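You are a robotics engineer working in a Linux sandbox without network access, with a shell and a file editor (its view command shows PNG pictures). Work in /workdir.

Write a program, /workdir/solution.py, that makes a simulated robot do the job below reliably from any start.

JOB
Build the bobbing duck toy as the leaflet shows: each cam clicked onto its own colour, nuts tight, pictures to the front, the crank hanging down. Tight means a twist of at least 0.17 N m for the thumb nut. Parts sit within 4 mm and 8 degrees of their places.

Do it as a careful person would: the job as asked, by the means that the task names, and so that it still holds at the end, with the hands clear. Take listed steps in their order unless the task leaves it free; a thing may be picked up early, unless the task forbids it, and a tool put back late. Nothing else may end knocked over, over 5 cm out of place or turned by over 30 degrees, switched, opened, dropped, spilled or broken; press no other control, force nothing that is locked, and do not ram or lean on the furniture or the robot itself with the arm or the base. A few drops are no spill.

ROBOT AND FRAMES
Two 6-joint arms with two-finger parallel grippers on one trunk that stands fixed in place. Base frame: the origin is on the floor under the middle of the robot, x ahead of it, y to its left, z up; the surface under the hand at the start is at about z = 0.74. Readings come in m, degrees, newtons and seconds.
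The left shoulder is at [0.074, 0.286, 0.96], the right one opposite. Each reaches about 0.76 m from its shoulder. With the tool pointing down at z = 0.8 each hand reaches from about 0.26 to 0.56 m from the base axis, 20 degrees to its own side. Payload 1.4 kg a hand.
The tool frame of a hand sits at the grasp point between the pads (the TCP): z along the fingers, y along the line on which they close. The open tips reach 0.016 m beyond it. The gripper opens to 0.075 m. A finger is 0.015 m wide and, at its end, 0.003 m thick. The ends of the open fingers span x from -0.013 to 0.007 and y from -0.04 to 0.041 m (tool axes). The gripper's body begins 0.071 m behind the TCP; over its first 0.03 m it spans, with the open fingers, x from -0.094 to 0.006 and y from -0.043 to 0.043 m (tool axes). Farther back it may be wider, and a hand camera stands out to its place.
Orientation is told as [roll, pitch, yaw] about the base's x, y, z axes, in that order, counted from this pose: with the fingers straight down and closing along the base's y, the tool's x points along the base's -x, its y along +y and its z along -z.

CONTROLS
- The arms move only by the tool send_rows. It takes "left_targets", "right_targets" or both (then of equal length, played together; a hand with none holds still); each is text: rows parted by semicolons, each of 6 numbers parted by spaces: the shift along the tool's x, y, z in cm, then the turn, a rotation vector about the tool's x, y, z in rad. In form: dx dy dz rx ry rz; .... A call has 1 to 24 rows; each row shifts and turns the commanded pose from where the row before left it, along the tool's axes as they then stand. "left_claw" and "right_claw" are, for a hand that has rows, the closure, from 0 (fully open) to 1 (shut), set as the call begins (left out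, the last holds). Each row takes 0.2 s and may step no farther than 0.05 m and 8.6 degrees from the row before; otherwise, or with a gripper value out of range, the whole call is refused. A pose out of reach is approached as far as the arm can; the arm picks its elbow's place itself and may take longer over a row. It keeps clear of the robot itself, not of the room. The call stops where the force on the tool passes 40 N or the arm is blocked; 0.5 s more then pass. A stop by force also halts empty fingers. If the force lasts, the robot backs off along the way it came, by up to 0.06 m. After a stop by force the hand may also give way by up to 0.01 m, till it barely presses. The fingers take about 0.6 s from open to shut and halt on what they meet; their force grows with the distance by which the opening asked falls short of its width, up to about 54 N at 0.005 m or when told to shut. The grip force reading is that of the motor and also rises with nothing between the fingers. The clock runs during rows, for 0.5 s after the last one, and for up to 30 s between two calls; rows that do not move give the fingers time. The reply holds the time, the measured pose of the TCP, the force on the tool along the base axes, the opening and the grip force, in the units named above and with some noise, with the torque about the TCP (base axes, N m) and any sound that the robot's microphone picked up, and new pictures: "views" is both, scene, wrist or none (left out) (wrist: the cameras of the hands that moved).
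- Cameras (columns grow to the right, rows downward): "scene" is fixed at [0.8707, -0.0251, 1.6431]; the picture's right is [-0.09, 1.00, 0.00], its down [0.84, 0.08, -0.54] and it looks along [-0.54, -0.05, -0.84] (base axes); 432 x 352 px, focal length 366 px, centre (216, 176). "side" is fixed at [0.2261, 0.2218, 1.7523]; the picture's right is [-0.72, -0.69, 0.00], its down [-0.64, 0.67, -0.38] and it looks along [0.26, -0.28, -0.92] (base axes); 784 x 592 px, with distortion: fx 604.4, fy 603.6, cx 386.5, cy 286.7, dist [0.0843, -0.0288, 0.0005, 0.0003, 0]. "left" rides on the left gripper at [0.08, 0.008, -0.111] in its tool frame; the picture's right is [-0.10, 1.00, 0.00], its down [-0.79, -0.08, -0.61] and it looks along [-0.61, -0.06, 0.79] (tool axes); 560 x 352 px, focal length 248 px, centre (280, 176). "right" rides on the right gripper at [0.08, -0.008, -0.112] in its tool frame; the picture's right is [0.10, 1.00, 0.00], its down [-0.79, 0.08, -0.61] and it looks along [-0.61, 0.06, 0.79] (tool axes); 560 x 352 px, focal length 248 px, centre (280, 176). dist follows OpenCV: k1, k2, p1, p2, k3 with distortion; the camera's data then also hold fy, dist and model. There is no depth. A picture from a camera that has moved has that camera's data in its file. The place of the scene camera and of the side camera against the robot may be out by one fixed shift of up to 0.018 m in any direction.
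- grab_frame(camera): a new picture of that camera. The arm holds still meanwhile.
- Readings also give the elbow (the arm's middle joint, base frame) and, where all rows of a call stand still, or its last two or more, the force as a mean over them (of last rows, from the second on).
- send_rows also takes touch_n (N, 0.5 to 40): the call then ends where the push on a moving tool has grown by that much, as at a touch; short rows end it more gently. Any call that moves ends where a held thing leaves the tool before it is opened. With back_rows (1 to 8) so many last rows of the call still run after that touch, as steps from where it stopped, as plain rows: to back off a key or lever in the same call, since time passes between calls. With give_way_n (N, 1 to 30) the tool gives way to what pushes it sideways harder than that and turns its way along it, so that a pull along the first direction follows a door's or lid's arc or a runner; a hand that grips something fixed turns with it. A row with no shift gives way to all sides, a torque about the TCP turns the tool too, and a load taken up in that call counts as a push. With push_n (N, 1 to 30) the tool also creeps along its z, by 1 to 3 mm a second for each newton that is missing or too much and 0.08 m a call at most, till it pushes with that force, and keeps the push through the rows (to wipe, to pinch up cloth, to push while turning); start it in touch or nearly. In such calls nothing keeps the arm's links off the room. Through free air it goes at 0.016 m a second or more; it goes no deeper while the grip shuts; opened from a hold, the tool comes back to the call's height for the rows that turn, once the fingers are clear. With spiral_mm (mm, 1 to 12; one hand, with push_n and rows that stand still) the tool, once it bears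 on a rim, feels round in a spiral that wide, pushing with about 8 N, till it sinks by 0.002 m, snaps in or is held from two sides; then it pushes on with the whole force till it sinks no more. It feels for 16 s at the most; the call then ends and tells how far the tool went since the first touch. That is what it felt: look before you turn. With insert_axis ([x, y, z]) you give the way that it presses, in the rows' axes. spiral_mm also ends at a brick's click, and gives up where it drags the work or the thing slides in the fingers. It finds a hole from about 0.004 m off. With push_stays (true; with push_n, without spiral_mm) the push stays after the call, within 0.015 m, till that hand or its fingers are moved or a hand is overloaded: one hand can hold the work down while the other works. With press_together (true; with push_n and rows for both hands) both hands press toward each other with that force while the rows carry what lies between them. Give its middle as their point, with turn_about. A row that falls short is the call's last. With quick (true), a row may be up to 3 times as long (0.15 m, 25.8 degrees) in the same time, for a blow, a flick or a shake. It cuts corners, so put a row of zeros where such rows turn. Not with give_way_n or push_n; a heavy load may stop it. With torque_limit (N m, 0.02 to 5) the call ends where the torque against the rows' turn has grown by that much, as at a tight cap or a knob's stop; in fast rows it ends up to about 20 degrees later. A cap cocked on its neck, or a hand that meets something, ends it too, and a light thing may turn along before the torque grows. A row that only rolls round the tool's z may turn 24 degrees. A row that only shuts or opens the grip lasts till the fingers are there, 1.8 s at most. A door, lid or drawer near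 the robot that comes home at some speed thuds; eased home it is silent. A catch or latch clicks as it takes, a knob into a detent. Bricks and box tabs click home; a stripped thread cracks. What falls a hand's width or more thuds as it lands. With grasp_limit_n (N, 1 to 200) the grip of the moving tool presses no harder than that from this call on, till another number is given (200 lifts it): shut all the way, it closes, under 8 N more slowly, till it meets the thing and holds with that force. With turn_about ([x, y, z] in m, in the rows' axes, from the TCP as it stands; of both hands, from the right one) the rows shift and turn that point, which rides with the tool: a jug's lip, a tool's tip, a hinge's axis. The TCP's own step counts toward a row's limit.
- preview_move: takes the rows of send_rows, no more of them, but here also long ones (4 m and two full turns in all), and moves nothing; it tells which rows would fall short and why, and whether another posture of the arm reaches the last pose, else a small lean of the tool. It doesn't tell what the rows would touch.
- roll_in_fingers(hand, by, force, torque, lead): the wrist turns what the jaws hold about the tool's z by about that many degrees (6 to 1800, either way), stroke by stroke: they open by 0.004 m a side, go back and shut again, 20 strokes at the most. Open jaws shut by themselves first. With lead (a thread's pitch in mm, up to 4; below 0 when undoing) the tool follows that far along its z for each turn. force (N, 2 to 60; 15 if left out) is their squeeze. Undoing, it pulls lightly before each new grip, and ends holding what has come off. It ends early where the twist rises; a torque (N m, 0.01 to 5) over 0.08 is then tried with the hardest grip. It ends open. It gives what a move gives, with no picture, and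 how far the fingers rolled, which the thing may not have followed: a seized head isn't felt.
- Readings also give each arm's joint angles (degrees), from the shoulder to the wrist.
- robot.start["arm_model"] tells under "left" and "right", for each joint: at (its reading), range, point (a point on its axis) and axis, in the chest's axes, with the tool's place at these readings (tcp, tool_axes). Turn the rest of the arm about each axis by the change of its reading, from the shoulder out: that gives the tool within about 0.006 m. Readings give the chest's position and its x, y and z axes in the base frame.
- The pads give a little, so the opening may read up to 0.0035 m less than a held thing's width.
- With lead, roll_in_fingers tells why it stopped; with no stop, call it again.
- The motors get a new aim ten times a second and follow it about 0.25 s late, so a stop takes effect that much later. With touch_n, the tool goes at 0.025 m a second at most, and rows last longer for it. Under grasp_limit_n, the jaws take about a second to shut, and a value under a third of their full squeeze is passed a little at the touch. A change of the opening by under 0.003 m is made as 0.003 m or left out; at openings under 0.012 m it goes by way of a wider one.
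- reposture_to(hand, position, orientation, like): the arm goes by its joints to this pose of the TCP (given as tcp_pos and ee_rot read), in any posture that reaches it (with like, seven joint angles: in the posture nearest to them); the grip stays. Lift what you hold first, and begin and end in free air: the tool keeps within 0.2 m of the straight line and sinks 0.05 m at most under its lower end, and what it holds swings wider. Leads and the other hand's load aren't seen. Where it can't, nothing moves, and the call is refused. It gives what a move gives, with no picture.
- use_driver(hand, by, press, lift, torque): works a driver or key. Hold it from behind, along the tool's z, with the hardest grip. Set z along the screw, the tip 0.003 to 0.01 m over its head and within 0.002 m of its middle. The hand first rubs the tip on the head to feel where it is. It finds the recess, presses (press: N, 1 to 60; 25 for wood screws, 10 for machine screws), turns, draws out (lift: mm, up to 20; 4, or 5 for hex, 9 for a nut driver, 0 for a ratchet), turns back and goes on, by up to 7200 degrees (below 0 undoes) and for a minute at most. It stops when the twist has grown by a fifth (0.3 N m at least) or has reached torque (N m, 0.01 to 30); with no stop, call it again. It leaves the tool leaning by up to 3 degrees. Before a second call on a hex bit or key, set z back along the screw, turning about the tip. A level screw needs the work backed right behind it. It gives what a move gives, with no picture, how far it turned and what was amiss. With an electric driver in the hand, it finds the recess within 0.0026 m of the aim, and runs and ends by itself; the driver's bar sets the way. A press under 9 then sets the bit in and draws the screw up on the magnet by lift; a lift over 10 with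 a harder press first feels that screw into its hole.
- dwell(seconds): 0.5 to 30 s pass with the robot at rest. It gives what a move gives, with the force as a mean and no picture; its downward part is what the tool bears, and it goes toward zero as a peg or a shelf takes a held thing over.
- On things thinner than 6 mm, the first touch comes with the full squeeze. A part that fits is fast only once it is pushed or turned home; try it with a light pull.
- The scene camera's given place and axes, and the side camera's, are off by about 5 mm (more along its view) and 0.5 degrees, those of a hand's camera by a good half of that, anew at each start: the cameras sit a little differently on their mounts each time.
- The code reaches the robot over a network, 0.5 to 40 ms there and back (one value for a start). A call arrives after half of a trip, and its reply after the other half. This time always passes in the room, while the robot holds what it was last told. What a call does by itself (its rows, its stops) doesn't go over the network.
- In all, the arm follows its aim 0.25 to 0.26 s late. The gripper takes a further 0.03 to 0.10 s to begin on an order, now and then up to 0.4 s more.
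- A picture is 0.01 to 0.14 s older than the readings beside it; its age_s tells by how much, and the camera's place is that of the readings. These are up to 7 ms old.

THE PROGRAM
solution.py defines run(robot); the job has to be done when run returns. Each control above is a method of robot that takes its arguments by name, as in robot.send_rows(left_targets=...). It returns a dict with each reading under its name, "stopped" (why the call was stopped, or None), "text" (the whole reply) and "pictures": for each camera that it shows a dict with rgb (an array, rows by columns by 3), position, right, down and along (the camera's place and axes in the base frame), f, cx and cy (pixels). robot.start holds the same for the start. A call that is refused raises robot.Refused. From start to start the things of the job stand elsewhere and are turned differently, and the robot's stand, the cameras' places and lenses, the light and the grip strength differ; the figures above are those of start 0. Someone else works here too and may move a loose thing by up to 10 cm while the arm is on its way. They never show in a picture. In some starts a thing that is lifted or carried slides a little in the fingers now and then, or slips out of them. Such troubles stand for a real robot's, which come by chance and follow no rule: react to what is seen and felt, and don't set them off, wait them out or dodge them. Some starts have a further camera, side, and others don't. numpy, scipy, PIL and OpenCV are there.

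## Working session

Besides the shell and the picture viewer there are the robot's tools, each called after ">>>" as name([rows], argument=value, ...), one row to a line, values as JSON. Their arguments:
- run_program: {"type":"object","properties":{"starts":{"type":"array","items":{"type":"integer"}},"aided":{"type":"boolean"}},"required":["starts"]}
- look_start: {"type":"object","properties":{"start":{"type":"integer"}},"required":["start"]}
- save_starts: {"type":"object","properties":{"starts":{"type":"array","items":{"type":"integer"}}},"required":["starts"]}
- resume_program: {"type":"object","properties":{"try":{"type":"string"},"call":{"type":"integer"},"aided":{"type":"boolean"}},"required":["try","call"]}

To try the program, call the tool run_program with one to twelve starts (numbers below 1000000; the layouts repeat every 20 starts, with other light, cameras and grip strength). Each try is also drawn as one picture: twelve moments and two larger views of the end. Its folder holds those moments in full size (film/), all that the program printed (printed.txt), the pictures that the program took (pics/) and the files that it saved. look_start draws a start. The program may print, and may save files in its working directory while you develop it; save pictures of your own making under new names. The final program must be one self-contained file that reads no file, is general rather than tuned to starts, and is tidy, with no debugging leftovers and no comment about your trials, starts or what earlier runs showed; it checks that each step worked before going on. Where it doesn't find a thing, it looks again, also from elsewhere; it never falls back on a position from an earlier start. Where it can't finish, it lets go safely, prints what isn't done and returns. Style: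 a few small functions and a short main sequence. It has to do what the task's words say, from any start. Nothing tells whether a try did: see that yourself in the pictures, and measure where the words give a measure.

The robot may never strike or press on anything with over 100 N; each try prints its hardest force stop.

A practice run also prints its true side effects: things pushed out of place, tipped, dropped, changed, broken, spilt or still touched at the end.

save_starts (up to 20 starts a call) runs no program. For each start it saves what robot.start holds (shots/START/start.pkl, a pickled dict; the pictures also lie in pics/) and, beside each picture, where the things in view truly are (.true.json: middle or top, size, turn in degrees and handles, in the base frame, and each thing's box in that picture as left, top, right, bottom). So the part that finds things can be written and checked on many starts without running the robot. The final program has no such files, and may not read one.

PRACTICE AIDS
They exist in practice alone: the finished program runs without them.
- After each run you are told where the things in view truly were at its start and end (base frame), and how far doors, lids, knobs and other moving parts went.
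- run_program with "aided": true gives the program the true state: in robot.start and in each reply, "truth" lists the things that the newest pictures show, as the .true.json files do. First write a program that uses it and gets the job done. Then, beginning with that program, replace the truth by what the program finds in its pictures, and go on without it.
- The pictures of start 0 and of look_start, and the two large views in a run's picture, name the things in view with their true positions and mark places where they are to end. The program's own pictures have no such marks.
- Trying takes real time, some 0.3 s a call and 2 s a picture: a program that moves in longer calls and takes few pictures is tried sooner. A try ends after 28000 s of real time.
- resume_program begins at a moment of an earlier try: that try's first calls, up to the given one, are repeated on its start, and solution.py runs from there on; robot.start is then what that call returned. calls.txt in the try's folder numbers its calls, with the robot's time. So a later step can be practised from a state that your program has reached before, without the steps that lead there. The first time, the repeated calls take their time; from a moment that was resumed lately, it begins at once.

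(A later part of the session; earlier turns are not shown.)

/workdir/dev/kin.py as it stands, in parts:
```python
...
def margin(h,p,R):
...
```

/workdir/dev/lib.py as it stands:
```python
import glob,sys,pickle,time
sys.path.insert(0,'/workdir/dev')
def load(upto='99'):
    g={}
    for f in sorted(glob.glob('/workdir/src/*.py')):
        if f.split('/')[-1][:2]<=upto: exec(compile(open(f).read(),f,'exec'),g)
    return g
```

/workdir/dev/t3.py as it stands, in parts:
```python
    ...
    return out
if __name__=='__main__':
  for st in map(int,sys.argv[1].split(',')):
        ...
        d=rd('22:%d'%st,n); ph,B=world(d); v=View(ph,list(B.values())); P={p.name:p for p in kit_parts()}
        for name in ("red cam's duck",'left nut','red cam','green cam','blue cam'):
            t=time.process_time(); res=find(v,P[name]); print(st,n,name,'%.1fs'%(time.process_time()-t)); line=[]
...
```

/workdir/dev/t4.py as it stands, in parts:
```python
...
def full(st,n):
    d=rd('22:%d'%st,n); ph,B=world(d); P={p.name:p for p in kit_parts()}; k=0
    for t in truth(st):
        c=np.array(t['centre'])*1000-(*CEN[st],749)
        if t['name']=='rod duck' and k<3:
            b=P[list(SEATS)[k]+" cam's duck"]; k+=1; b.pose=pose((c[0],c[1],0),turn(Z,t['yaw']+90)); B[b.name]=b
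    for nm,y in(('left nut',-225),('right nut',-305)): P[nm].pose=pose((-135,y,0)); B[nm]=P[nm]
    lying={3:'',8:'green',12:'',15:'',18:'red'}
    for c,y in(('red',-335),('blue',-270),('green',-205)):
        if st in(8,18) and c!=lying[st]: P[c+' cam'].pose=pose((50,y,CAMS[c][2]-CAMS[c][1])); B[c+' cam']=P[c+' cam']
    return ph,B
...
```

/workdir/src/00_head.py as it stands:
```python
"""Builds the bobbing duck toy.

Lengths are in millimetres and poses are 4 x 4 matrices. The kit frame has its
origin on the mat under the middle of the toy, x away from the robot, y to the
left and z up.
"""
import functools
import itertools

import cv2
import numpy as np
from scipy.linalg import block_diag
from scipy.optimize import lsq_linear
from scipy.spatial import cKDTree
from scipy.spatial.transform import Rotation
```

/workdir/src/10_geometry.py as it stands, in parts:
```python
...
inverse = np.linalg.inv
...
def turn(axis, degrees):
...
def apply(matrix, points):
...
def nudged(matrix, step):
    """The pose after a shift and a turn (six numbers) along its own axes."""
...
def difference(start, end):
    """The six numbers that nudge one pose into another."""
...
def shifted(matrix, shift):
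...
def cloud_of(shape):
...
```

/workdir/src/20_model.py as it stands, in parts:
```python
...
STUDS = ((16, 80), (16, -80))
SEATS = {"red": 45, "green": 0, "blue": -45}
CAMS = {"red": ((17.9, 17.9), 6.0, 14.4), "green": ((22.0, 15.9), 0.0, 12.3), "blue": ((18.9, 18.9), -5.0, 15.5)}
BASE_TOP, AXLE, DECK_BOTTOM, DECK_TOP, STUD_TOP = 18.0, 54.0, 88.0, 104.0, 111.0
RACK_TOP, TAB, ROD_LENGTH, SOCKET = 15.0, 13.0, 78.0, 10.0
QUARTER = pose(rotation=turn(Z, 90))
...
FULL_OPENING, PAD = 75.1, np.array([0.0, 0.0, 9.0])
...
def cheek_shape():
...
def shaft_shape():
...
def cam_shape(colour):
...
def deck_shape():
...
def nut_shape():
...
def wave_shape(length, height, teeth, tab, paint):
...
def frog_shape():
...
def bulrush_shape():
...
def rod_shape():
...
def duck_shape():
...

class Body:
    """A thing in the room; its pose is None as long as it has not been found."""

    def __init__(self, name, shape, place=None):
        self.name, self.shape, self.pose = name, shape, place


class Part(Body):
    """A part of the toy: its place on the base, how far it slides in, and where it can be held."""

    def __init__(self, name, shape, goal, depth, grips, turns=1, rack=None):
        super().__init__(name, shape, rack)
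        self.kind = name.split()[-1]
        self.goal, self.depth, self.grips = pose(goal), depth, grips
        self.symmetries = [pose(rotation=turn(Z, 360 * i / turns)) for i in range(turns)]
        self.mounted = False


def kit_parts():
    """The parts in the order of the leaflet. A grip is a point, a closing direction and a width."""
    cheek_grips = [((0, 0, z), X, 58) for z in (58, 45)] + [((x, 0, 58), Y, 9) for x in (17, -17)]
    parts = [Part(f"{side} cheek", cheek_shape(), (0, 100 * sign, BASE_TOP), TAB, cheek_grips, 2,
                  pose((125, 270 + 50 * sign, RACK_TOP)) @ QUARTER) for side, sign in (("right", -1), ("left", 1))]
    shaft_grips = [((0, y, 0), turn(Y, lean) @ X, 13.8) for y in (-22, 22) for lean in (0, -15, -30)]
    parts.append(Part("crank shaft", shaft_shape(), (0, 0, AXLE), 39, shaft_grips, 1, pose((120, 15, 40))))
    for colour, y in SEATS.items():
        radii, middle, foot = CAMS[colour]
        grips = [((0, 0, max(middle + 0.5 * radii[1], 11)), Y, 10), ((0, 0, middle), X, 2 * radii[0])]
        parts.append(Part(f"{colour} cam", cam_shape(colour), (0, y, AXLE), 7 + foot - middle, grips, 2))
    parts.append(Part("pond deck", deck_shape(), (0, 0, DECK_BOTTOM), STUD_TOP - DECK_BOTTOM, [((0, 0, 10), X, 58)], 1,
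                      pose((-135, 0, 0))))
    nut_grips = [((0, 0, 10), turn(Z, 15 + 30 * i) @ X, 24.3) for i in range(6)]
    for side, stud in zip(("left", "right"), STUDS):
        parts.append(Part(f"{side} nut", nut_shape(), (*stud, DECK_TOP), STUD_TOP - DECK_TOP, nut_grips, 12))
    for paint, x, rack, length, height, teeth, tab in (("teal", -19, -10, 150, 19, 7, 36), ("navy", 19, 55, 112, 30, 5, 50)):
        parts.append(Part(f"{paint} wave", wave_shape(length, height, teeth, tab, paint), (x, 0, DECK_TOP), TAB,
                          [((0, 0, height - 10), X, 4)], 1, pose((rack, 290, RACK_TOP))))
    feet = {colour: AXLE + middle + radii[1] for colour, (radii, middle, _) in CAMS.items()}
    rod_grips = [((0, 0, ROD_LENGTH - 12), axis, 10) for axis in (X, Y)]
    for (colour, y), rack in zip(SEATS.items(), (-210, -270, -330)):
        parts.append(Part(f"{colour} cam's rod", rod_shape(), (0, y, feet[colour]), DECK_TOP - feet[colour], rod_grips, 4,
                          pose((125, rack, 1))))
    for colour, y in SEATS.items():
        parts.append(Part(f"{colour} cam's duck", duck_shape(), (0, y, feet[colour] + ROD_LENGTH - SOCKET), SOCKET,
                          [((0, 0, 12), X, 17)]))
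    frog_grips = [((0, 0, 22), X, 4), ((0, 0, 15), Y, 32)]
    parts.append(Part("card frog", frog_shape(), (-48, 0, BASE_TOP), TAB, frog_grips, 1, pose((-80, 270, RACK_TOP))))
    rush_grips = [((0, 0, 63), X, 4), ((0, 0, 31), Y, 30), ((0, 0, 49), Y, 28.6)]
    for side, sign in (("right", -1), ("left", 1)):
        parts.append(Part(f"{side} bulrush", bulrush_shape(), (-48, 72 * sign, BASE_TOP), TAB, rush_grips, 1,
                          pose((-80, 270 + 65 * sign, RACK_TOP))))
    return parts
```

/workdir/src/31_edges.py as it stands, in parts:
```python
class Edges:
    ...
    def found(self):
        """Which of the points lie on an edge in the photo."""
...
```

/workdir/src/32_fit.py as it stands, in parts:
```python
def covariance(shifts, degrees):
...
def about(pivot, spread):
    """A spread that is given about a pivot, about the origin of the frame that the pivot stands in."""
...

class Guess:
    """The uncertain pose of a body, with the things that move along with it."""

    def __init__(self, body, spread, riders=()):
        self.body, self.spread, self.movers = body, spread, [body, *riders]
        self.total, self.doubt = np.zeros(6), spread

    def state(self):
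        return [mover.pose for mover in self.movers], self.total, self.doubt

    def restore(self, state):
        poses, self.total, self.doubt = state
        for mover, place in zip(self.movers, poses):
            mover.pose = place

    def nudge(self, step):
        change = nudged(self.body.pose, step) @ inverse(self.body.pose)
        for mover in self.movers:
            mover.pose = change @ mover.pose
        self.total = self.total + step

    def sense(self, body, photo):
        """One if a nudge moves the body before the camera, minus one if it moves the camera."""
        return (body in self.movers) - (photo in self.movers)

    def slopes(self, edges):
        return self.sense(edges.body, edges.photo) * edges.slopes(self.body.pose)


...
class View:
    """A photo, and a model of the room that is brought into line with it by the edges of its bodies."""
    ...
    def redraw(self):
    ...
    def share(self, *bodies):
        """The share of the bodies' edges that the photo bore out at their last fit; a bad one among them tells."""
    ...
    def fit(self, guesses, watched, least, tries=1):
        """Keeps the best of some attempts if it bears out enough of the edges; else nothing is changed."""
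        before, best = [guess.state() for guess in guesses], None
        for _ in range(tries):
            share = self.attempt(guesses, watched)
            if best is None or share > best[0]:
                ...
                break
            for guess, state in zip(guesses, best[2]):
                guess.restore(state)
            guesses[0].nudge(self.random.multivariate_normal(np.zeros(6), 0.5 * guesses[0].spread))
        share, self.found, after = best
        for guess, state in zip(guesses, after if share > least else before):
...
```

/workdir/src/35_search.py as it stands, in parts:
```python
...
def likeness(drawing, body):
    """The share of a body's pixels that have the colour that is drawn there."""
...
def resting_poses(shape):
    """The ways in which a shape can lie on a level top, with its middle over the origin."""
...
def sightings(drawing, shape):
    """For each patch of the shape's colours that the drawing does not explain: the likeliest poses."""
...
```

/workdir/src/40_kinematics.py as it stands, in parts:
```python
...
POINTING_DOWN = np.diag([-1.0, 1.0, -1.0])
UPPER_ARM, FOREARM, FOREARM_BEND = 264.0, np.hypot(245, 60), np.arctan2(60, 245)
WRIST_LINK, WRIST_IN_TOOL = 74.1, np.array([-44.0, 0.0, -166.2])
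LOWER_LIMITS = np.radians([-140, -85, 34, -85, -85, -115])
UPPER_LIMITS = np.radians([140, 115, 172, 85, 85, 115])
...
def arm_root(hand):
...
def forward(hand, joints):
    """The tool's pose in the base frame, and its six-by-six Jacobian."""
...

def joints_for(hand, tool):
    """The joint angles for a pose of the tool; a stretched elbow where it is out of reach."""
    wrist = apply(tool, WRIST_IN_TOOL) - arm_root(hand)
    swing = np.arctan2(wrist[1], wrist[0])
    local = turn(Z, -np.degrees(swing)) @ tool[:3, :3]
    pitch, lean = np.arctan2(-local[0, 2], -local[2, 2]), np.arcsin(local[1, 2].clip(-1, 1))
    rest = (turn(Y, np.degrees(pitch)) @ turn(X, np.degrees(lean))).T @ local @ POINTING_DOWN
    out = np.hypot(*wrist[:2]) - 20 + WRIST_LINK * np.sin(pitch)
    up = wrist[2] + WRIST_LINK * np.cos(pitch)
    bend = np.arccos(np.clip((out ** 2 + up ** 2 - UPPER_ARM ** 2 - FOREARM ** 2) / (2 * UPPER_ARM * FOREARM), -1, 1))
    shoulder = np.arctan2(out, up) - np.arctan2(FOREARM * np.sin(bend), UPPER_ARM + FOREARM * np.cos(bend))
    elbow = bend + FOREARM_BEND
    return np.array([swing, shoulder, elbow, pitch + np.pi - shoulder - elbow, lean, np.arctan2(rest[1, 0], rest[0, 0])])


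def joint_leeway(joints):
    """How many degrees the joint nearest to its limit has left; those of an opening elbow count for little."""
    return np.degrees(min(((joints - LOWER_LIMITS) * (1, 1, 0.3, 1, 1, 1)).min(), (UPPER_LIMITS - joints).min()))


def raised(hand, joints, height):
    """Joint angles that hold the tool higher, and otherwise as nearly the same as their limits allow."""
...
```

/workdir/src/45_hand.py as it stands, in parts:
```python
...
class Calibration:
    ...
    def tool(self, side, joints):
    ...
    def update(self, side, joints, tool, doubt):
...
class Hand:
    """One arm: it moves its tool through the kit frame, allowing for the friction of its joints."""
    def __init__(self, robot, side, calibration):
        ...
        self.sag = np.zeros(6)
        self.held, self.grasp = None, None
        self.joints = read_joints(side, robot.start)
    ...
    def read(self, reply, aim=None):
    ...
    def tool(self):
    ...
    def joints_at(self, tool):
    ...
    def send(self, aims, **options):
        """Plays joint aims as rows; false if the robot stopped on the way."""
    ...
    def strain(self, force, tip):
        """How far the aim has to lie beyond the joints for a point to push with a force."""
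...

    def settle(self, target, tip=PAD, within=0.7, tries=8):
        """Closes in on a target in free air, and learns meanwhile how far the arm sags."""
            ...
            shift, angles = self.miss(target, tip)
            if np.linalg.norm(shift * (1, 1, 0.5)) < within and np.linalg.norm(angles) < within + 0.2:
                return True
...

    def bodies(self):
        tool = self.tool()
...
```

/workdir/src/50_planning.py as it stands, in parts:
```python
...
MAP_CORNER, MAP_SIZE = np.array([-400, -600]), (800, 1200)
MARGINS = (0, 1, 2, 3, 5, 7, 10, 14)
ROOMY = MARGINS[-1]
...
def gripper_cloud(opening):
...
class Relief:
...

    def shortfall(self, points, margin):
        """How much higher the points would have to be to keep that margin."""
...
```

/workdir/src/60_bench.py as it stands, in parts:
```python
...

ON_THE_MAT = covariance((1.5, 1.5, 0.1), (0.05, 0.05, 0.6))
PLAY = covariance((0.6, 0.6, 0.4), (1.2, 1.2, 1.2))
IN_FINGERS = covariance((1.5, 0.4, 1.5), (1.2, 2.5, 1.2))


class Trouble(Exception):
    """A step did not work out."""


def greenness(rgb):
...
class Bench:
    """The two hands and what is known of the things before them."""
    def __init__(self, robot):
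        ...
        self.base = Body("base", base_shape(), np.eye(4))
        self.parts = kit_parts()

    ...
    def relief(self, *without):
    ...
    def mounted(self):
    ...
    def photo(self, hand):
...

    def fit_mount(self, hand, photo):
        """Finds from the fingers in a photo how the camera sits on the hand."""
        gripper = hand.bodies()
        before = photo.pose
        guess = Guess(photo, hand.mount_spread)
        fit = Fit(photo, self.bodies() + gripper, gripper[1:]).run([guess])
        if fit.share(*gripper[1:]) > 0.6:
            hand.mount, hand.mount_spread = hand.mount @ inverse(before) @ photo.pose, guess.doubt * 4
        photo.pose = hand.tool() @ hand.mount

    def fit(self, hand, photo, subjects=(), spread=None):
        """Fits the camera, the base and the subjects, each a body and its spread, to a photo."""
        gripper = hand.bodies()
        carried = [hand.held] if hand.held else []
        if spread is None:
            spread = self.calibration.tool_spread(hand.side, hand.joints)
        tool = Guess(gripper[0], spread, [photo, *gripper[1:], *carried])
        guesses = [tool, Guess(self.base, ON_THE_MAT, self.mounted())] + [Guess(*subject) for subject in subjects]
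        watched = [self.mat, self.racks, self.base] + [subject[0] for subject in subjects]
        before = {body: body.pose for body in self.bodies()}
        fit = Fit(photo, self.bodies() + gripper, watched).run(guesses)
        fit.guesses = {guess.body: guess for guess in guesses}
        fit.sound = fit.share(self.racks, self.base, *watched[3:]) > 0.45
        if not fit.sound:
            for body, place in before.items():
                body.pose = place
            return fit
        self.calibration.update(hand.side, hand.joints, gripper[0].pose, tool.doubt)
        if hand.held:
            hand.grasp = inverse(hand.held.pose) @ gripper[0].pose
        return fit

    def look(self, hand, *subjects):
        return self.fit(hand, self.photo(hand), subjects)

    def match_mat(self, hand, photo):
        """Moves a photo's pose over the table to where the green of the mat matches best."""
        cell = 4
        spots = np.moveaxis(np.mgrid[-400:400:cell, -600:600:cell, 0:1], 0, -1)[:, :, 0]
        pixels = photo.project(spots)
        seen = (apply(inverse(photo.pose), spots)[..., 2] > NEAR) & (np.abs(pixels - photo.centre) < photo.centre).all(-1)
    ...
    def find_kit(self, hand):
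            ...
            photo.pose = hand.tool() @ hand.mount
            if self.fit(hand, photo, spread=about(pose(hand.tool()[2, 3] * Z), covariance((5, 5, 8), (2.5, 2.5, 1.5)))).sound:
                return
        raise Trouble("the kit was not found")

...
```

```bash
cd /workdir; python3 - <<'E'
s=open('src/40_kinematics.py').read()
i=s.index('def joints_for'); j=s.index('def raised')
s=s[:i]+'''def joints_for(hand, tool):
    """The joint angles for one pose of the tool or for many; a stretched elbow where it is out of reach."""
    axes = tool[..., :3, :3]
    x, y, z = (axes @ WRIST_IN_TOOL + tool[..., :3, 3] - arm_root(hand)).T
    swing = np.arctan2(y, x)
    first, second, third = np.swapaxes((axes @ POINTING_DOWN).T, 0, 1)
    ahead, aside = np.cos(swing) * first + np.sin(swing) * second, np.cos(swing) * second - np.sin(swing) * first
    pitch, lean, roll = np.arctan2(ahead[2], third[2]), -np.arcsin(aside[2].clip(-1, 1)), np.arctan2(aside[0], aside[1])
    out, up = np.hypot(x, y) - 20 + WRIST_LINK * np.sin(pitch), z + WRIST_LINK * np.cos(pitch)
    bend = np.arccos(np.clip((out ** 2 + up ** 2 - UPPER_ARM ** 2 - FOREARM ** 2) / (2 * UPPER_ARM * FOREARM), -1, 1))
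    shoulder = np.arctan2(out, up) - np.arctan2(FOREARM * np.sin(bend), UPPER_ARM + FOREARM * np.cos(bend))
    elbow = bend + FOREARM_BEND
    return np.array([swing, shoulder, elbow, pitch + np.pi - shoulder - elbow, lean, roll]).T


def joint_leeway(joints):
    """How many degrees the joint nearest to its limit has left; those of an opening elbow count for little."""
    return np.degrees(np.minimum((joints - LOWER_LIMITS) * (1, 1, 0.3, 1, 1, 1), UPPER_LIMITS - joints).min(-1))


'''+s[j:]
open('src/40_kinematics.py','w').write(s)
E
cd dev; python3 - <<'E'
from lib import *
globals().update(load('45'))
r=np.random.default_rng(0); Q=r.uniform(LOWER_LIMITS*.5+UPPER_LIMITS*.1,UPPER_LIMITS*.6,(200,6)); Q[:,1]=abs(Q[:,1]); Q[:,2]=r.uniform(.8,2,200)
T=np.array([forward('left',q)[0] for q in Q]); e=np.abs(joints_for('left',T)-Q).max(1); print((e>1e-6).sum(),np.abs(joints_for('left',T[0])-Q[0]).max(),joint_leeway(Q).shape,joint_leeway(Q[0]))
E
grep -h -m3 -A12 "text" ../runs/015_start0/printed.txt | head; ls ../runs/015_start0; head -30 ../runs/015_start0/log.txt | cut -c1-220
```

```text
0 2.220446049250313e-16 (200,) 9.893974486327016
calls.txt
ck
film
film.png
log.txt
look
pics
printed.txt
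sends.pkl
solution.py
[5 9] LOOK 1 l ok tool (-2.1 -2.3 1.1 | -0.5 -1.1 1.6) mat 0.96/440  ; racks 0.98/407  ; base 0.98/368 (-0.1 0.1 0.0 | -0.0 -0.0 -0.0) 0.3s
[5 9] plan left (0.0 3.1 66.5 | 116.4 116.4 -20.5) 58 (-0.1 100.1 18.0 | -0.0 -0.0 -0.0) 0.36720906
[8 16] LOOK 2 l ok tool (-1.3 3.0 -0.9 | 0.0 -0.1 0.1) mat 0.96/212  ; racks 0.96/194  ; base 0.00/0 (0.0 0.0 0.0 | -0.0 0.0 0.0) ; left cheek 0.85/168 (-0.1 -0.1 0.1 | 0.2 -0.0 0.1) 0.3s
[10 18] LOOK 3 l ok tool (-0.1 2.1 0.1 | -0.0 -0.1 0.2) mat 0.96/225  ; racks 0.97/212  ; base 0.00/0 (0.0 0.0 0.0 | 0.0 0.0 0.0) ; left cheek 0.85/175 (-0.1 -0.1 0.2 | -0.0 -0.1 -0.1) 0.2s
[11 20] at grasp [ 0.52 -0.78 -1.36] [-0.    0.27 -0.05]
[13 21] settled [-0.07 -0.14 -0.02] [-0.02 -0.03 -0.02]
[14 23] width 57.1 32.3
[15 24] LOOK 4 l ok tool (-0.1 -0.2 -0.3 | -0.0 0.0 -0.0) mat 0.95/234  ; racks 0.97/209  ; base 0.00/0 (0.0 0.0 0.0 | 0.0 0.0 0.0) ; left cheek 0.90/171 (-0.1 0.1 0.1 | -0.1 -0.1 -0.1) 0.2s
[16 26] lifted width 57.1
[17 26] LOOK 5 l ok tool (-0.2 0.1 -0.3 | 0.0 0.0 0.0) mat 0.96/229  ; racks 0.97/211  ; base 0.00/0 (0.0 0.0 0.0 | 0.0 0.0 0.0) ; left cheek 0.91/192 (0.2 -0.0 -1.4 | -0.2 -1.4 0.2) 0.2s
[17 26] CHECKPOINT held call 17
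[19 32] LOOK 6 l ok tool (0.2 1.5 -1.4 | 0.5 -0.1 -0.1) mat 0.97/424  ; racks 0.86/66  ; base 0.96/242 (-0.1 -0.0 0.0 | -0.0 0.0 -0.0) ; left cheek 0.90/189 (0.3 2.2 -2.2 | 1.6 -0.1 -0.3) 0.3s
[20 34] hover [ 0.33  0.87 15.87] [ 0.27 -0.02  0.04]
[28 40] False [-0.82  0.52 14.67] [0.14 0.18 0.04]
[29 40] LOOK 7 l ok tool (0.2 0.2 0.5 | -0.0 -0.0 0.0) mat 0.97/416  ; racks 0.88/75  ; base 0.97/255 (0.0 0.0 0.0 | 0.0 0.0 0.0) ; left cheek 0.87/191 (0.3 0.3 0.1 | 0.5 -0.1 0.0) 0.3s
[29 40] [-0.78  0.63 14.61] [ 0.67  0.11 -0.01]
[29 40] CHECKPOINT hover call 29
[37 47] TRY (0, 0) False [-0.75  0.1  14.24] [0.07 0.08 0.05]
[38 48]   down 6 [-0.96  0.12 11.43] [0.05 0.12 0.05]
[39 49]   down 12 [-0.34  0.4   4.25] [0.07 0.08 0.08]
[41 51] LOOK 8 l ok tool (-0.5 -0.3 -0.4 | 0.1 0.0 -0.1) mat 0.97/403  ; racks 0.86/75  ; base 0.97/263 (-0.0 0.0 0.0 | 0.0 0.0 0.0) ; left cheek 0.78/191 (-0.5 -0.3 -0.2 | 0.0 -0.0 -0.1) 0.3s
[49 58] TRY (0, 0) False [-1.97 -0.33 14.87] [ 0.08  0.23 -0.03]
[50 59]   down 6 [-1.58 -0.51 10.05] [ 0.08  0.14 -0.07]
[51 60]   down 12 [-1.11  0.36  4.1 ] [0.17 0.09 0.03]
[53 62] LOOK 9 l ok tool (-0.8 -0.9 -0.1 | 0.0 0.0 -0.2) mat 0.97/423  ; racks 0.87/78  ; base 0.98/252 (-0.0 0.0 0.0 | -0.0 0.0 -0.0) ; left cheek 0.87/190 (-0.8 -0.9 -0.1 | 0.1 0.0 -0.2) 0.2s
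[61 69] TRY (0, 0) False [ 0.41  1.25 15.79] [ 0.11 -0.05  0.11]
[62 70]   down 6 [ 0.98  0.44 11.98] [-0.01 -0.13  0.07]
[63 71]   down 12 [ 0.89  0.13 11.68] [-0.04 -0.15  0.05]
[65 73] LOOK 10 l ok tool (0.9 1.4 0.1 | 0.1 -0.0 0.2) mat 0.97/421  ; racks 0.87/77  ; base 0.96/247 (-0.0 -0.0 0.0 | 0.0 0.0 0.0) ; left cheek 0.86/191 (1.0 1.5 0.0 | 0.1 -0.1 0.2) 0.3s
[71 78] TRY (0, 1) True [-0.12  0.78 14.5 ] [ 0.12 -0.01  0.04]
```

```bash
cd /workdir; python3 - <<'E'
s=open('src/20_model.py').read()
i=s.index('class Body:')
s=s[:i]+'''class Body:
    """A thing in the room; its pose is None as long as it has not been found."""

    def __init__(self, name, shape, place=None):
        self.name, self.shape, self.pose, self.goal = name, shape, place, np.eye(4)


class Part(Body):
    """A part of the toy: what it sits on, its place on the base, how far it slides in, and where it can be held.

    A grip is a point, a closing direction and a width.
    """

    def __init__(self, name, shape, parent, goal, depth, grips, turns=1, rack=None):
        super().__init__(name, shape, rack)
        self.kind = name.split()[-1]
        self.parent, self.goal, self.depth, self.grips, self.rack = parent, pose(goal), depth, grips, rack
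        self.symmetries = [pose(rotation=turn(Z, 360 * i / turns)) for i in range(turns)]
        self.mounted = False


def frame_parts(base):
    cheek_grips = [((0, 0, z), X, 58) for z in (58, 45)] + [((x, 0, 58), Y, 9) for x in (17, -17)]
    cheeks = [Part(f"{side} cheek", cheek_shape(), base, (0, 100 * sign, BASE_TOP), TAB, cheek_grips, 2,
                   pose((125, 270 + 50 * sign, RACK_TOP)) @ QUARTER) for side, sign in (("right", -1), ("left", 1))]
    shaft_grips = [((0, y, 0), turn(Y, lean) @ X, 13.8) for lean in (0, -15, 15, -30, -45) for y in (-22, 22)]
    shaft = Part("crank shaft", shaft_shape(), base, (0, 0, AXLE), 39, shaft_grips, 1, pose((120, 15, 40)))
    cams = []
    for colour, y in SEATS.items():
        radii, middle, foot = CAMS[colour]
        grips = [((0, 0, max(middle + 0.5 * radii[1], 11)), Y, 10)] + [((0, side, middle), X, 2 * radii[0]) for side in (3, -3)]
        cams.append(Part(f"{colour} cam", cam_shape(colour), shaft, (0, y, AXLE), 7 + foot - middle, grips, 2))
    deck = Part("pond deck", deck_shape(), base, (0, 0, DECK_BOTTOM), STUD_TOP - DECK_BOTTOM, [((0, 0, 10), X, 58)], 1,
                pose((-135, 0, 0)))
    nut_grips = [((0, 0, 10), turn(Z, 15 + 30 * i) @ X, 24.3) for i in range(6)]
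    nuts = [Part(f"{side} nut", nut_shape(), base, (*stud, DECK_TOP), STUD_TOP - DECK_TOP, nut_grips, 12)
            for side, stud in zip(("left", "right"), STUDS)]
    return [*cheeks, shaft, *cams, deck, *nuts], deck


def scenery_parts(base, deck):
    waves = [Part(f"{paint} wave", wave_shape(length, height, teeth, tab, paint), deck, (x, 0, DECK_TOP), TAB,
                  [((0, 0, height - 7), X, 4)], 1, pose((rack, 290, RACK_TOP)))
             for paint, x, rack, length, height, teeth, tab in (("teal", -19, -10, 150, 19, 7, 36), ("navy", 19, 55, 112, 30, 5, 50))]
    rods, ducks = [], []
    for (colour, y), rack in zip(SEATS.items(), (-210, -270, -330)):
        foot = AXLE + CAMS[colour][1] + CAMS[colour][0][1]
        grips = [((0, 0, ROD_LENGTH - 12), axis, 10) for axis in (X, Y)]
        rods.append(Part(f"{colour} cam's rod", rod_shape(), deck, (0, y, foot), DECK_TOP - foot, grips, 4, pose((125, rack, 1))))
        grips = [((0, 0, 12), X, 17), ((4, 0, 9), Y, 31), ((-4, 0, 9), Y, 31)]
        ducks.append(Part(f"{colour} cam's duck", duck_shape(), rods[-1], (0, y, foot + ROD_LENGTH - SOCKET), SOCKET, grips))
    rushes = [Part(f"{side} bulrush", bulrush_shape(), base, (-48, 72 * sign, BASE_TOP), TAB, [((0, 0, 63), X, 4)], 1,
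                   pose((-80, 270 + 65 * sign, RACK_TOP))) for side, sign in (("right", -1), ("left", 1))]
    frog = Part("card frog", frog_shape(), base, (-48, 0, BASE_TOP), TAB, [((0, 0, 22), X, 4), ((0, 0, 15), Y, 32)], 1,
                pose((-80, 270, RACK_TOP)))
    return [*waves, *rods, *ducks, *rushes, frog]


def kit_parts(base):
    """The parts in the order of the leaflet."""
    frame, deck = frame_parts(base)
    return frame + scenery_parts(base, deck)
'''
open('src/20_model.py','w').write(s)

s=open('src/32_fit.py').read()
s=s.replace('''            for guess, state in zip(guesses, best[2]):
                guess.restore(state)
            guesses[0].nudge(self.random.multivariate_normal(np.zeros(6), 0.5 * guesses[0].spread))
''','''            for guess, state in zip(guesses, best[2]):
                guess.restore(state)
                guess.nudge(self.random.multivariate_normal(np.zeros(6), 0.5 * guess.spread))
''')
s=s.replace('''class Guess:''','''def level(body, spread):
    """A spread that is given in the kit's axes, in those of a body."""
    return about(pose(rotation=body.pose[:3, :3].T), spread)


class Guess:''')
open('src/32_fit.py','w').write(s)

s=open('src/50_planning.py').read()
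i=s.index('    def shortfall')
s=s[:i]+'''    def cells(self, points):
        return np.ravel_multi_index(np.round(points[:, :2] - MAP_CORNER).astype(int).T, MAP_SIZE, mode="clip")

    def shortfall(self, points, margin):
        """How much higher the points would have to be to keep that margin."""
        return (self.layers[margin].take(self.cells(points)) - points[:, 2]).max()

    def clearance(self, points):
        if points[:, 2].min() < 0:
            return -1
        cells = self.cells(points)
        return max(itertools.takewhile(lambda margin: (self.layers[margin].take(cells) <= points[:, 2]).all(), MARGINS), default=-1)
'''
open('src/50_planning.py','w').write(s)

s=open('src/45_hand.py').read()
s=s.replace("self.held, self.grasp = None, None","self.held, self.grasp, self.first_grasp = None, None, None")
s=s.replace('''    def settle(self, target, tip=PAD, within=0.7, tries=8):''','''    def push(self, target, force, tip, **options):
        """Aims at a target, and so far beyond it that a point would push there with a force."""
        aim = self.joints_at(target) + self.sag + self.strain(force, tip)
        return self.send(list(np.linspace(self.aim, aim, 4)[1:]), **options)

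    def relax(self):
        self.send([self.joints + self.sag])

    def settle(self, target, tip=PAD, within=0.9, tries=6):''')
s=s.replace("np.linalg.norm(angles) < within + 0.2","np.linalg.norm(angles) < 0.6 * within")
s=s.replace('''    def bodies(self):''','''    def hold(self, part, planned):
        """Notes how a part sits between the shut fingers: as it was seen, but squared up and centred by the pads."""
        step = difference(planned @ pose(PAD), inverse(part.pose) @ self.tool() @ pose(PAD)) * (1, 0, 1, 0, 1, 0)
        self.held, self.grasp = part, nudged(planned @ pose(PAD), step) @ pose(-PAD)
        self.first_grasp, self.held_width = self.grasp, self.width

    def bodies(self):''')
open('src/45_hand.py','w').write(s)

s=open('src/60_bench.py').read()
i=s.index('ON_THE_MAT'); j=s.index('class Trouble')
s=s[:i]+'''ON_THE_MAT = covariance((1.5, 1.5, 0.1), (0.05, 0.05, 0.6))
RESTING = covariance((1.5, 1.5, 0.1), (0.25, 0.25, 3))
DISTURBED = covariance((5, 5, 1.5), (4, 4, 10))
HELD = covariance((0.3, 0.15, 0.3), (0.3, 0.4, 0.3))
SLIPPED = covariance((3, 0.3, 3), (0.7, 8, 0.7))
LOST = covariance(8, (3.5, 3.5, 2))


'''+s[j:]
s=s.replace('self.parts = kit_parts()','self.parts = kit_parts(self.base)')
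i=s.index('    def fit_mount'); j=s.index('    def match_mat')
s=s[:i]+'''    def fit_mount(self, hand, photo):
        """Finds from the fingers in a photo how the camera sits on the hand."""
        gripper = hand.bodies()
        before, guess = photo.pose, Guess(photo, hand.mount_spread)
        if View(photo, self.bodies() + gripper).fit([guess], gripper[1:], 0.6, 3):
            hand.mount, hand.mount_spread = hand.mount @ inverse(before) @ photo.pose, guess.doubt * 4
        photo.pose = hand.tool() @ hand.mount

    def orient(self, hand, photo, lost=False):
        """Finds from a photo where the hand and the toy are, searching ever more widely."""
        gripper = hand.bodies()
        view = View(photo, self.bodies() + gripper)
        riders = [photo, *gripper[1:]] + ([hand.held] if hand.held else [])
        near = self.calibration.tool_spread(hand.side, hand.joints)
        far = about(pose(hand.tool()[2, 3] * Z), LOST)
        for tool_spread, base_spread, tries in ((near, ON_THE_MAT, 2), (near, 100 * ON_THE_MAT, 4), (far, ON_THE_MAT, 12))[2 * lost:]:
            tool = Guess(gripper[0], tool_spread, riders)
            if view.fit([tool, Guess(self.base, base_spread, self.mounted())], [self.mat, self.racks, self.base], 0.72, tries):
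                self.calibration.update(hand.side, hand.joints, gripper[0].pose, tool.doubt)
                return view
        raise Trouble(f"the {hand.side} camera does not make out the kit")

    def look(self, hand):
        view = self.orient(hand, self.photo(hand))
        if hand.held:
            self.check_grasp(hand, view)
        return view

    def check_grasp(self, hand, view):
        """Finds the held part between the fingers, where it may have slid."""
        part, pads = hand.held, hand.first_grasp @ pose(PAD)
        part.pose = hand.tool() @ inverse(hand.first_grasp)
        guess = Guess(part, about(pads, HELD))
        if not view.fit([guess], [part], 0.6) or guess.surprise() > 6:
            part.pose = hand.tool() @ inverse(hand.first_grasp)
            if not view.fit([Guess(part, about(pads, SLIPPED))], [part], 0.6, 8):
                raise Trouble(f"the {part.name} is not seen between the fingers")
            hand.first_grasp = inverse(part.pose) @ hand.tool()
        hand.grasp = inverse(part.pose) @ hand.tool()

    def confirm(self, view, part, spreads=(RESTING, DISTURBED)):
        """Fits a part to a view; false if it is not about where it was thought to be."""
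        riders = [other for other in self.mounted() if other.parent is part]
        before = part.pose
        for spread in spreads:
            if view.fit([Guess(part, level(part, spread), riders)], [part], 0.6, 3):
                if likeness(view.drawing, part) > 0.4:
                    return True
                part.pose = before
        return False

    def search(self, view, part):
        """Looks all over a view for a part; what lay where it was thought to be is forgotten if it is found."""
        before = part.pose
        view.bodies = [body for body in view.bodies if body is not part]
        view.redraw()
        candidates = [place for matches in sightings(view.drawing, part.shape) for _, place in matches]
        view.bodies.append(part)
        best = 0, before
        for part.pose in candidates:
            if view.fit([Guess(part, level(part, 4 * RESTING))], [part], 0.65) and likeness(view.drawing, part) > 0.5:
                best = max(best, (view.share(part) + 0.05 * (part.pose[2, 2] > 0.9), part.pose), key=lambda pair: pair[0])
        part.pose = best[1]
        view.bodies = [body for body in view.bodies if body.pose is not None]
        view.redraw()
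        return best[0] > 0

'''+s[j:]
i=s.index('            if self.fit(hand, photo, spread='); j=s.index('        raise Trouble("the kit was not found")')
s=s[:i]+'''            with contextlib.suppress(Trouble):
                return self.orient(hand, photo, lost=True)
'''+s[j:]
open('src/60_bench.py','w').write(s)
s=open('src/00_head.py').read().replace('import functools','import contextlib\nimport functools'); open('src/00_head.py','w').write(s)
s=open('src/32_fit.py').read()
s=s.replace('''    def sense(self''','''    def surprise(self):
        """How far the body has been moved, in standard deviations."""
        return np.sqrt(self.total @ inverse(self.spread) @ self.total)

    def sense(self''')
open('src/32_fit.py','w').write(s)
E
cat > src/65_plans.py <<'E'
# --------------------------------------------------------------------- plans

SPARE_OPENING, PARTING = 14.0, 6.0
ANGLES = range(-180, 180, 10)
SPOTS = ((-90, -165), (60, -165), (110, 15), (-135, 0), (-140, 160), (0, 150), (-100, -280), (30, -280))


class Place:
    """Where a part is to be put: a pose that rides on a body, and how far the part slides in there."""

    def __init__(self, body, offset, depth):
        self.body, self.offset, self.depth = body, offset, depth

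    def pose(self, height=0.0, aside=(0, 0)):
        return self.body.pose @ pose((*aside, height)) @ self.offset

    def height(self, part):
        return (inverse(self.body.pose) @ part.pose)[2, 3] - self.offset[2, 3]


def goals(part):
    return [Place(part.parent, inverse(part.parent.goal) @ part.goal @ symmetry, part.depth) for symmetry in part.symmetries]


class Plan:
    """One way to carry a part: the hand, its pose on the part, the part's width there, and the place."""

    def __init__(self, hand, grasp, width, place):
        self.hand, self.grasp, self.width, self.place = hand, grasp, width, place


class Planner:
    """Rates all the ways in which either hand can hold a part, and finds a way for it to its goal."""

    def __init__(self, bench, part):
        self.bench, self.part = bench, part
        self.surroundings = bench.relief(part)
        grasps = []
        for (rank, (point, closing, width)), sign, shallow in itertools.product(enumerate(part.grips), (1, -1), (0, 3.5)):
            across = sign * np.array(closing, float)
            for angle in ANGLES:
                along = turn(across, angle) @ (across * across[2] - Z)
                along /= np.linalg.norm(along)
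                grasp = pose(point, np.c_[np.cross(across, along), across, along]) @ pose(-PAD - shallow * Z)
                grasps.append((grasp, width, (2 if part.kind != "nut" else 0) * min(rank, 3) + 1.5 * shallow))
        self.grasps, self.widths, self.costs = (np.array(column) for column in zip(*grasps))

    def rate(self, place, spare, rise, wanted=True):
        """For each hand and grasp, how much reach and room there is with the part in a pose; nought for none."""
        tools = place @ self.grasps
        leeway = np.min([[hand.leeway(shifted(tools, lift * Z)) for hand in self.bench.hands] for lift in (0, rise)], axis=0)
        possible = (leeway > 0) & (tools[:, 2, 2] < -0.45) & wanted
        room = np.zeros(len(tools))
        for i in np.flatnonzero(possible.any(0)):
            room[i] = self.surroundings.clearance(apply(tools[i], gripper_cloud(round(min(self.widths[i] + spare, FULL_OPENING)))))
        lean = np.degrees(np.arccos(-tools[:, 2, 2].clip(-1, 1)))
        return (20 + leeway.clip(0, 8) + 1.5 * room.clip(0, 5) - 0.06 * lean - self.costs) * (possible & (room >= 1))

    def rate_taking(self, place):
        return self.rate(place, SPARE_OPENING, 25)

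    def rate_putting(self, place):
        upright = self.grasps[:, 2, 2] < -0.999 if self.part.kind == "nut" else True
        return self.rate(place.pose(), PARTING, place.depth + 8, upright)

    def rate_dropping(self, place):
        """As for putting, but a stout part may also be let go leaning by one step of the grasps' angles."""
        ratings = self.rate_putting(place).reshape(2, -1, len(ANGLES))
        leaning = np.maximum(np.roll(ratings, 1, 2), np.roll(ratings, -1, 2)) * 0.5 * (self.part.kind in ("cam", "duck"))
        return np.maximum(ratings, leaning).reshape(2, -1)

    def stops(self):
        """The places where the part could be put down to take it anew."""
        for spot, rest, yaw in itertools.product(SPOTS, resting_poses(self.part.shape), range(0, 360, 30)):
            place = Place(self.bench.mat, pose((*spot, 0), turn(Z, yaw)) @ rest, 0)
            if self.surroundings.clearance(apply(place.pose(20), cloud_of(self.part.shape)) * (1, 1, 0) + 14 * Z) >= ROOMY:
                yield place

    def plan(self):
        """The first move of the shortest way to the goal."""
        start = self.rate_taking(self.part.pose)
        ends = [(place, self.rate_putting(place)) for place in goals(self.part)]
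        stops = None
        for _ in range(4):
            ratings = np.array([np.minimum(start, rating) * (1 + 0.001 * (start + rating)) for _, rating in ends])
            if ratings.max() > 0:
                end, hand, i = np.unravel_index(ratings.argmax(), ratings.shape)
                return Plan(self.bench.hands[hand], self.grasps[i], self.widths[i], ends[end][0])
            stops = stops or [(place, self.rate_taking(place.pose()), self.rate_dropping(place)) for place in self.stops()]
            onward = np.max([rating for _, rating in ends], axis=0)
            ends = [(place, np.minimum(putting, np.minimum(taking, onward).max())) for place, taking, putting in stops]
        raise Trouble(f"no way was found to carry the {self.part.name}")
E
rm src/70_handling.py
cat > dev/feas.py <<'E'
from lib import *
G=load('69'); globals().update(G)
np.set_printoptions(precision=1,suppress=True,linewidth=200)
def bench(c):
    init=Hand.__init__
    def fake(self,robot,side,cal): self.side,self.calibration,self.held=side,cal,None
    Hand.__init__=fake; b=Bench(None); Hand.__init__=init
    b.calibration.kit=pose((*c,749)); B={p.name:p for p in b.parts}
    for c,y in(('red',-335),('blue',-270),('green',-205)): B[c+' cam'].pose=pose((50,y,CAMS[c][2]-CAMS[c][1]))
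    B['left nut'].pose=pose((-135,-225,0)); B['right nut'].pose=pose((-135,-305,0))
    for c,p in zip(SEATS,((-35,-201),(-55,-273),(-35,-345))): B[c+" cam's duck"].pose=pose((*p,0))
    return b,B
centres=[(359,-110),(359,-60),(359,90),(409,-60),(409,40),(459,-60),(459,-10)]
def describe(b,p,pl):
    h=pl.hand; t0,t1=p.pose@pl.grasp,pl.place.pose()@pl.grasp; R=b.relief(p)
    return '%s%s w%2d t%2d L%2d/%2d c%d/%d'%(h.side[0],'*' if pl.place.body is b.mat else ' ',pl.width,np.degrees(np.arccos(-t0[2,2].clip(-1,1))),min(99,h.leeway(t0)),h.leeway(shifted(t1,(pl.place.depth+8)*Z)),min(9,R.clearance(apply(t0,gripper_cloud(round(min(75,pl.width+14)))))),min(9,R.clearance(apply(t1,gripper_cloud(round(min(75,pl.width+6)))))))
if __name__=='__main__':
    print(centres); W=[bench(c) for c in centres]
    for k in range(len(W[0][0].parts)):
        out=[]; t=time.time()
        for b,B in W:
            p=b.parts[k]
            if len(sys.argv)<2 or p.kind in sys.argv[1:]:
                try: out.append(describe(b,p,Planner(b,p).plan()))
                except (Trouble,ValueError): out.append('none'.ljust(23))
            p.pose=p.goal; p.mounted=True
        if out: print('%-12s'%p.name[:12].replace("cam's",''),'|'.join(out),'%.0fs'%(time.time()-t),flush=True)
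E
cd dev; python3 feas.py
```

```text
[(359, -110), (359, -60), (359, 90), (409, -60), (409, 40), (459, -60), (459, -10)]
right cheek  r  w58 t50 L10/20 c9/9|l  w58 t29 L21/ 7 c9/9|l  w58 t 0 L 9/ 9 c9/9|l  w58 t39 L21/ 8 c9/3|l  w58 t19 L14/ 8 c9/9|l  w58 t39 L16/ 0 c9/3|l  w58 t39 L17/ 7 c9/3 2s
left cheek   l  w58 t 0 L 8/ 9 c9/9|l  w58 t 0 L 9/14 c9/9|l  w58 t 9 L13/24 c9/9|l  w58 t 9 L 8/13 c9/9|l  w58 t19 L14/20 c9/9|l  w58 t29 L13/13 c9/9|l  w58 t29 L14/15 c9/9 2s
crank shaft  r  w13 t 0 L 9/20 c9/9|r  w13 t 9 L 9/19 c9/9|l  w13 t 9 L10/18 c9/7|r  w13 t29 L 7/19 c9/9|l  w13 t29 L 8/19 c9/9|r  w13 t33 L 9/21 c9/9|r  w13 t33 L 7/19 c9/9 3s
red cam      r  w35 t19 L22/21 c5/7|r  w35 t19 L23/19 c5/7|r  w35 t19 L11/ 5 c5/7|r  w35 t19 L18/15 c5/7|r  w35 t19 L18/ 6 c5/7|r  w35 t19 L13/10 c5/7|r  w35 t19 L13/ 5 c5/7 2s
green cam    r  w44 t 0 L23/19 c5/7|r  w44 t 0 L23/16 c5/7|r  w44 t 9 L19/ 5 c3/9|r  w44 t 0 L19/12 c5/7|r  w44 t 9 L16/ 5 c3/9|r  w44 t 0 L13/ 6 c5/7|r  w44 t 9 L12/ 5 c3/9 2s
blue cam     r  w37 t 0 L19/21 c7/7|r  w37 t 0 L23/19 c7/7|r  w37 t 9 L21/10 c7/9|r  w37 t 0 L19/14 c7/7|r  w37 t 9 L18/10 c7/9|r  w37 t 0 L13/ 9 c7/7|r  w37 t 9 L13/ 9 c7/9 2s
pond deck    none                   |none                   |none                   |r  w58 t 0 L23/ 9 c3/9|l  w58 t 0 L21/ 8 c3/9|r  w58 t 9 L23/ 7 c2/9|r  w58 t 9 L19/ 1 c2/9 2s
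left nut     r  w24 t 0 L14/ 9 c3/3|r  w24 t 0 L15/ 9 c3/3|l  w24 t 0 L 4/18 c3/3|r  w24 t 0 L22/ 4 c3/3|l  w24 t 0 L 3/13 c3/3|r* w24 t 0 L29/ 4 c3/3|r* w24 t 0 L29/17 c3/3 10s
right nut    r  w24 t 0 L28/21 c3/3|r  w24 t 0 L21/20 c3/3|r  w24 t 0 L16/10 c3/3|r  w24 t 0 L31/16 c3/3|r  w24 t 0 L26/ 9 c3/3|r  w24 t 0 L28/10 c3/3|r  w24 t 0 L29/ 8 c3/3 2s
teal wave    l  w 4 t19 L27/ 7 c3/3|l  w 4 t 9 L27/ 8 c3/3|l  w 4 t 0 L17/17 c5/5|l  w 4 t19 L24/ 8 c3/3|l  w 4 t 0 L24/ 9 c5/5|l  w 4 t29 L20/ 7 c2/2|l  w 4 t19 L19/ 7 c3/3 1s
navy wave    l  w 4 t29 L23/ 9 c9/9|l  w 4 t19 L22/ 9 c9/9|l  w 4 t 0 L19/14 c9/9|l  w 4 t29 L18/ 8 c9/9|l  w 4 t 9 L18/ 8 c9/9|l  w 4 t50 L12/10 c9/9|l  w 4 t39 L11/ 9 c9/9 1s
red  ro      r  w10 t 0 L15/10 c9/5|r  w10 t 9 L15/11 c9/5|l  w10 t50 L 8/30 c9/7|r  w10 t19 L 9/10 c9/5|r  w10 t39 L10/ 9 c9/7|r  w10 t29 L14/11 c9/7|r  w10 t39 L18/11 c9/7 2s
green        r  w10 t 9 L14/17 c9/5|r  w10 t 9 L15/14 c9/5|r  w10 t29 L15/ 8 c9/7|r  w10 t 9 L 8/10 c9/5|r  w10 t29 L 9/10 c9/7|r  w10 t29 L14/14 c9/7|r  w10 t29 L14/10 c9/7 2s
blue  r      r  w10 t 9 L12/19 c9/5|r  w10 t 9 L14/17 c9/5|r  w10 t19 L13/ 9 c9/5|r  w10 t19 L 8/16 c9/5|r  w10 t19 L 8/10 c9/5|r  w10 t29 L13/17 c9/5|r  w10 t29 L14/14 c9/5 2s
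red  du      r  w17 t 9 L25/15 c3/5|r  w17 t 9 L30/11 c3/5|r  w17 t29 L29/ 6 c2/5|r  w17 t 9 L26/ 6 c3/5|r  w17 t29 L26/ 6 c2/5|r  w17 t19 L22/ 3 c3/5|r  w17 t29 L22/ 4 c2/5 2s
green        r  w17 t 9 L 8/17 c3/3|r  w17 t 9 L20/15 c3/3|r  w17 t19 L31/ 6 c3/5|r  w17 t 9 L21/10 c3/3|r  w17 t19 L28/ 6 c3/5|r  w17 t19 L15/ 8 c3/5|r  w17 t19 L24/ 4 c3/5 2s
blue  d      r  w17 t 0 L25/ 6 c5/5|r  w17 t 0 L11/15 c5/3|r  w17 t 9 L30/ 6 c3/5|r  w17 t 0 L14/11 c5/3|r  w17 t 9 L26/ 6 c3/5|r  w17 t 9 L10/ 8 c3/5|r  w17 t19 L12/ 8 c3/5 2s
right bulrus r  w 4 t29 L20/29 c9/1|r  w 4 t29 L16/28 c9/1|l  w 4 t 0 L31/15 c9/1|r  w 4 t29 L12/25 c9/1|l  w 4 t 0 L27/ 6 c9/1|r  w 4 t29 L 8/21 c9/1|none                    2s
left bulrush none                   |none                   |l  w 4 t 9 L26/10 c9/1|none                   |l  w 4 t 9 L25/ 3 c9/1|none                   |l  w 4 t19 L22/ 2 c9/1 2s
card frog    none                   |none                   |none                   |none                   |none                   |l  w32 t39 L22/17 c5/5|l  w32 t39 L19/21 c5/5 5s
```

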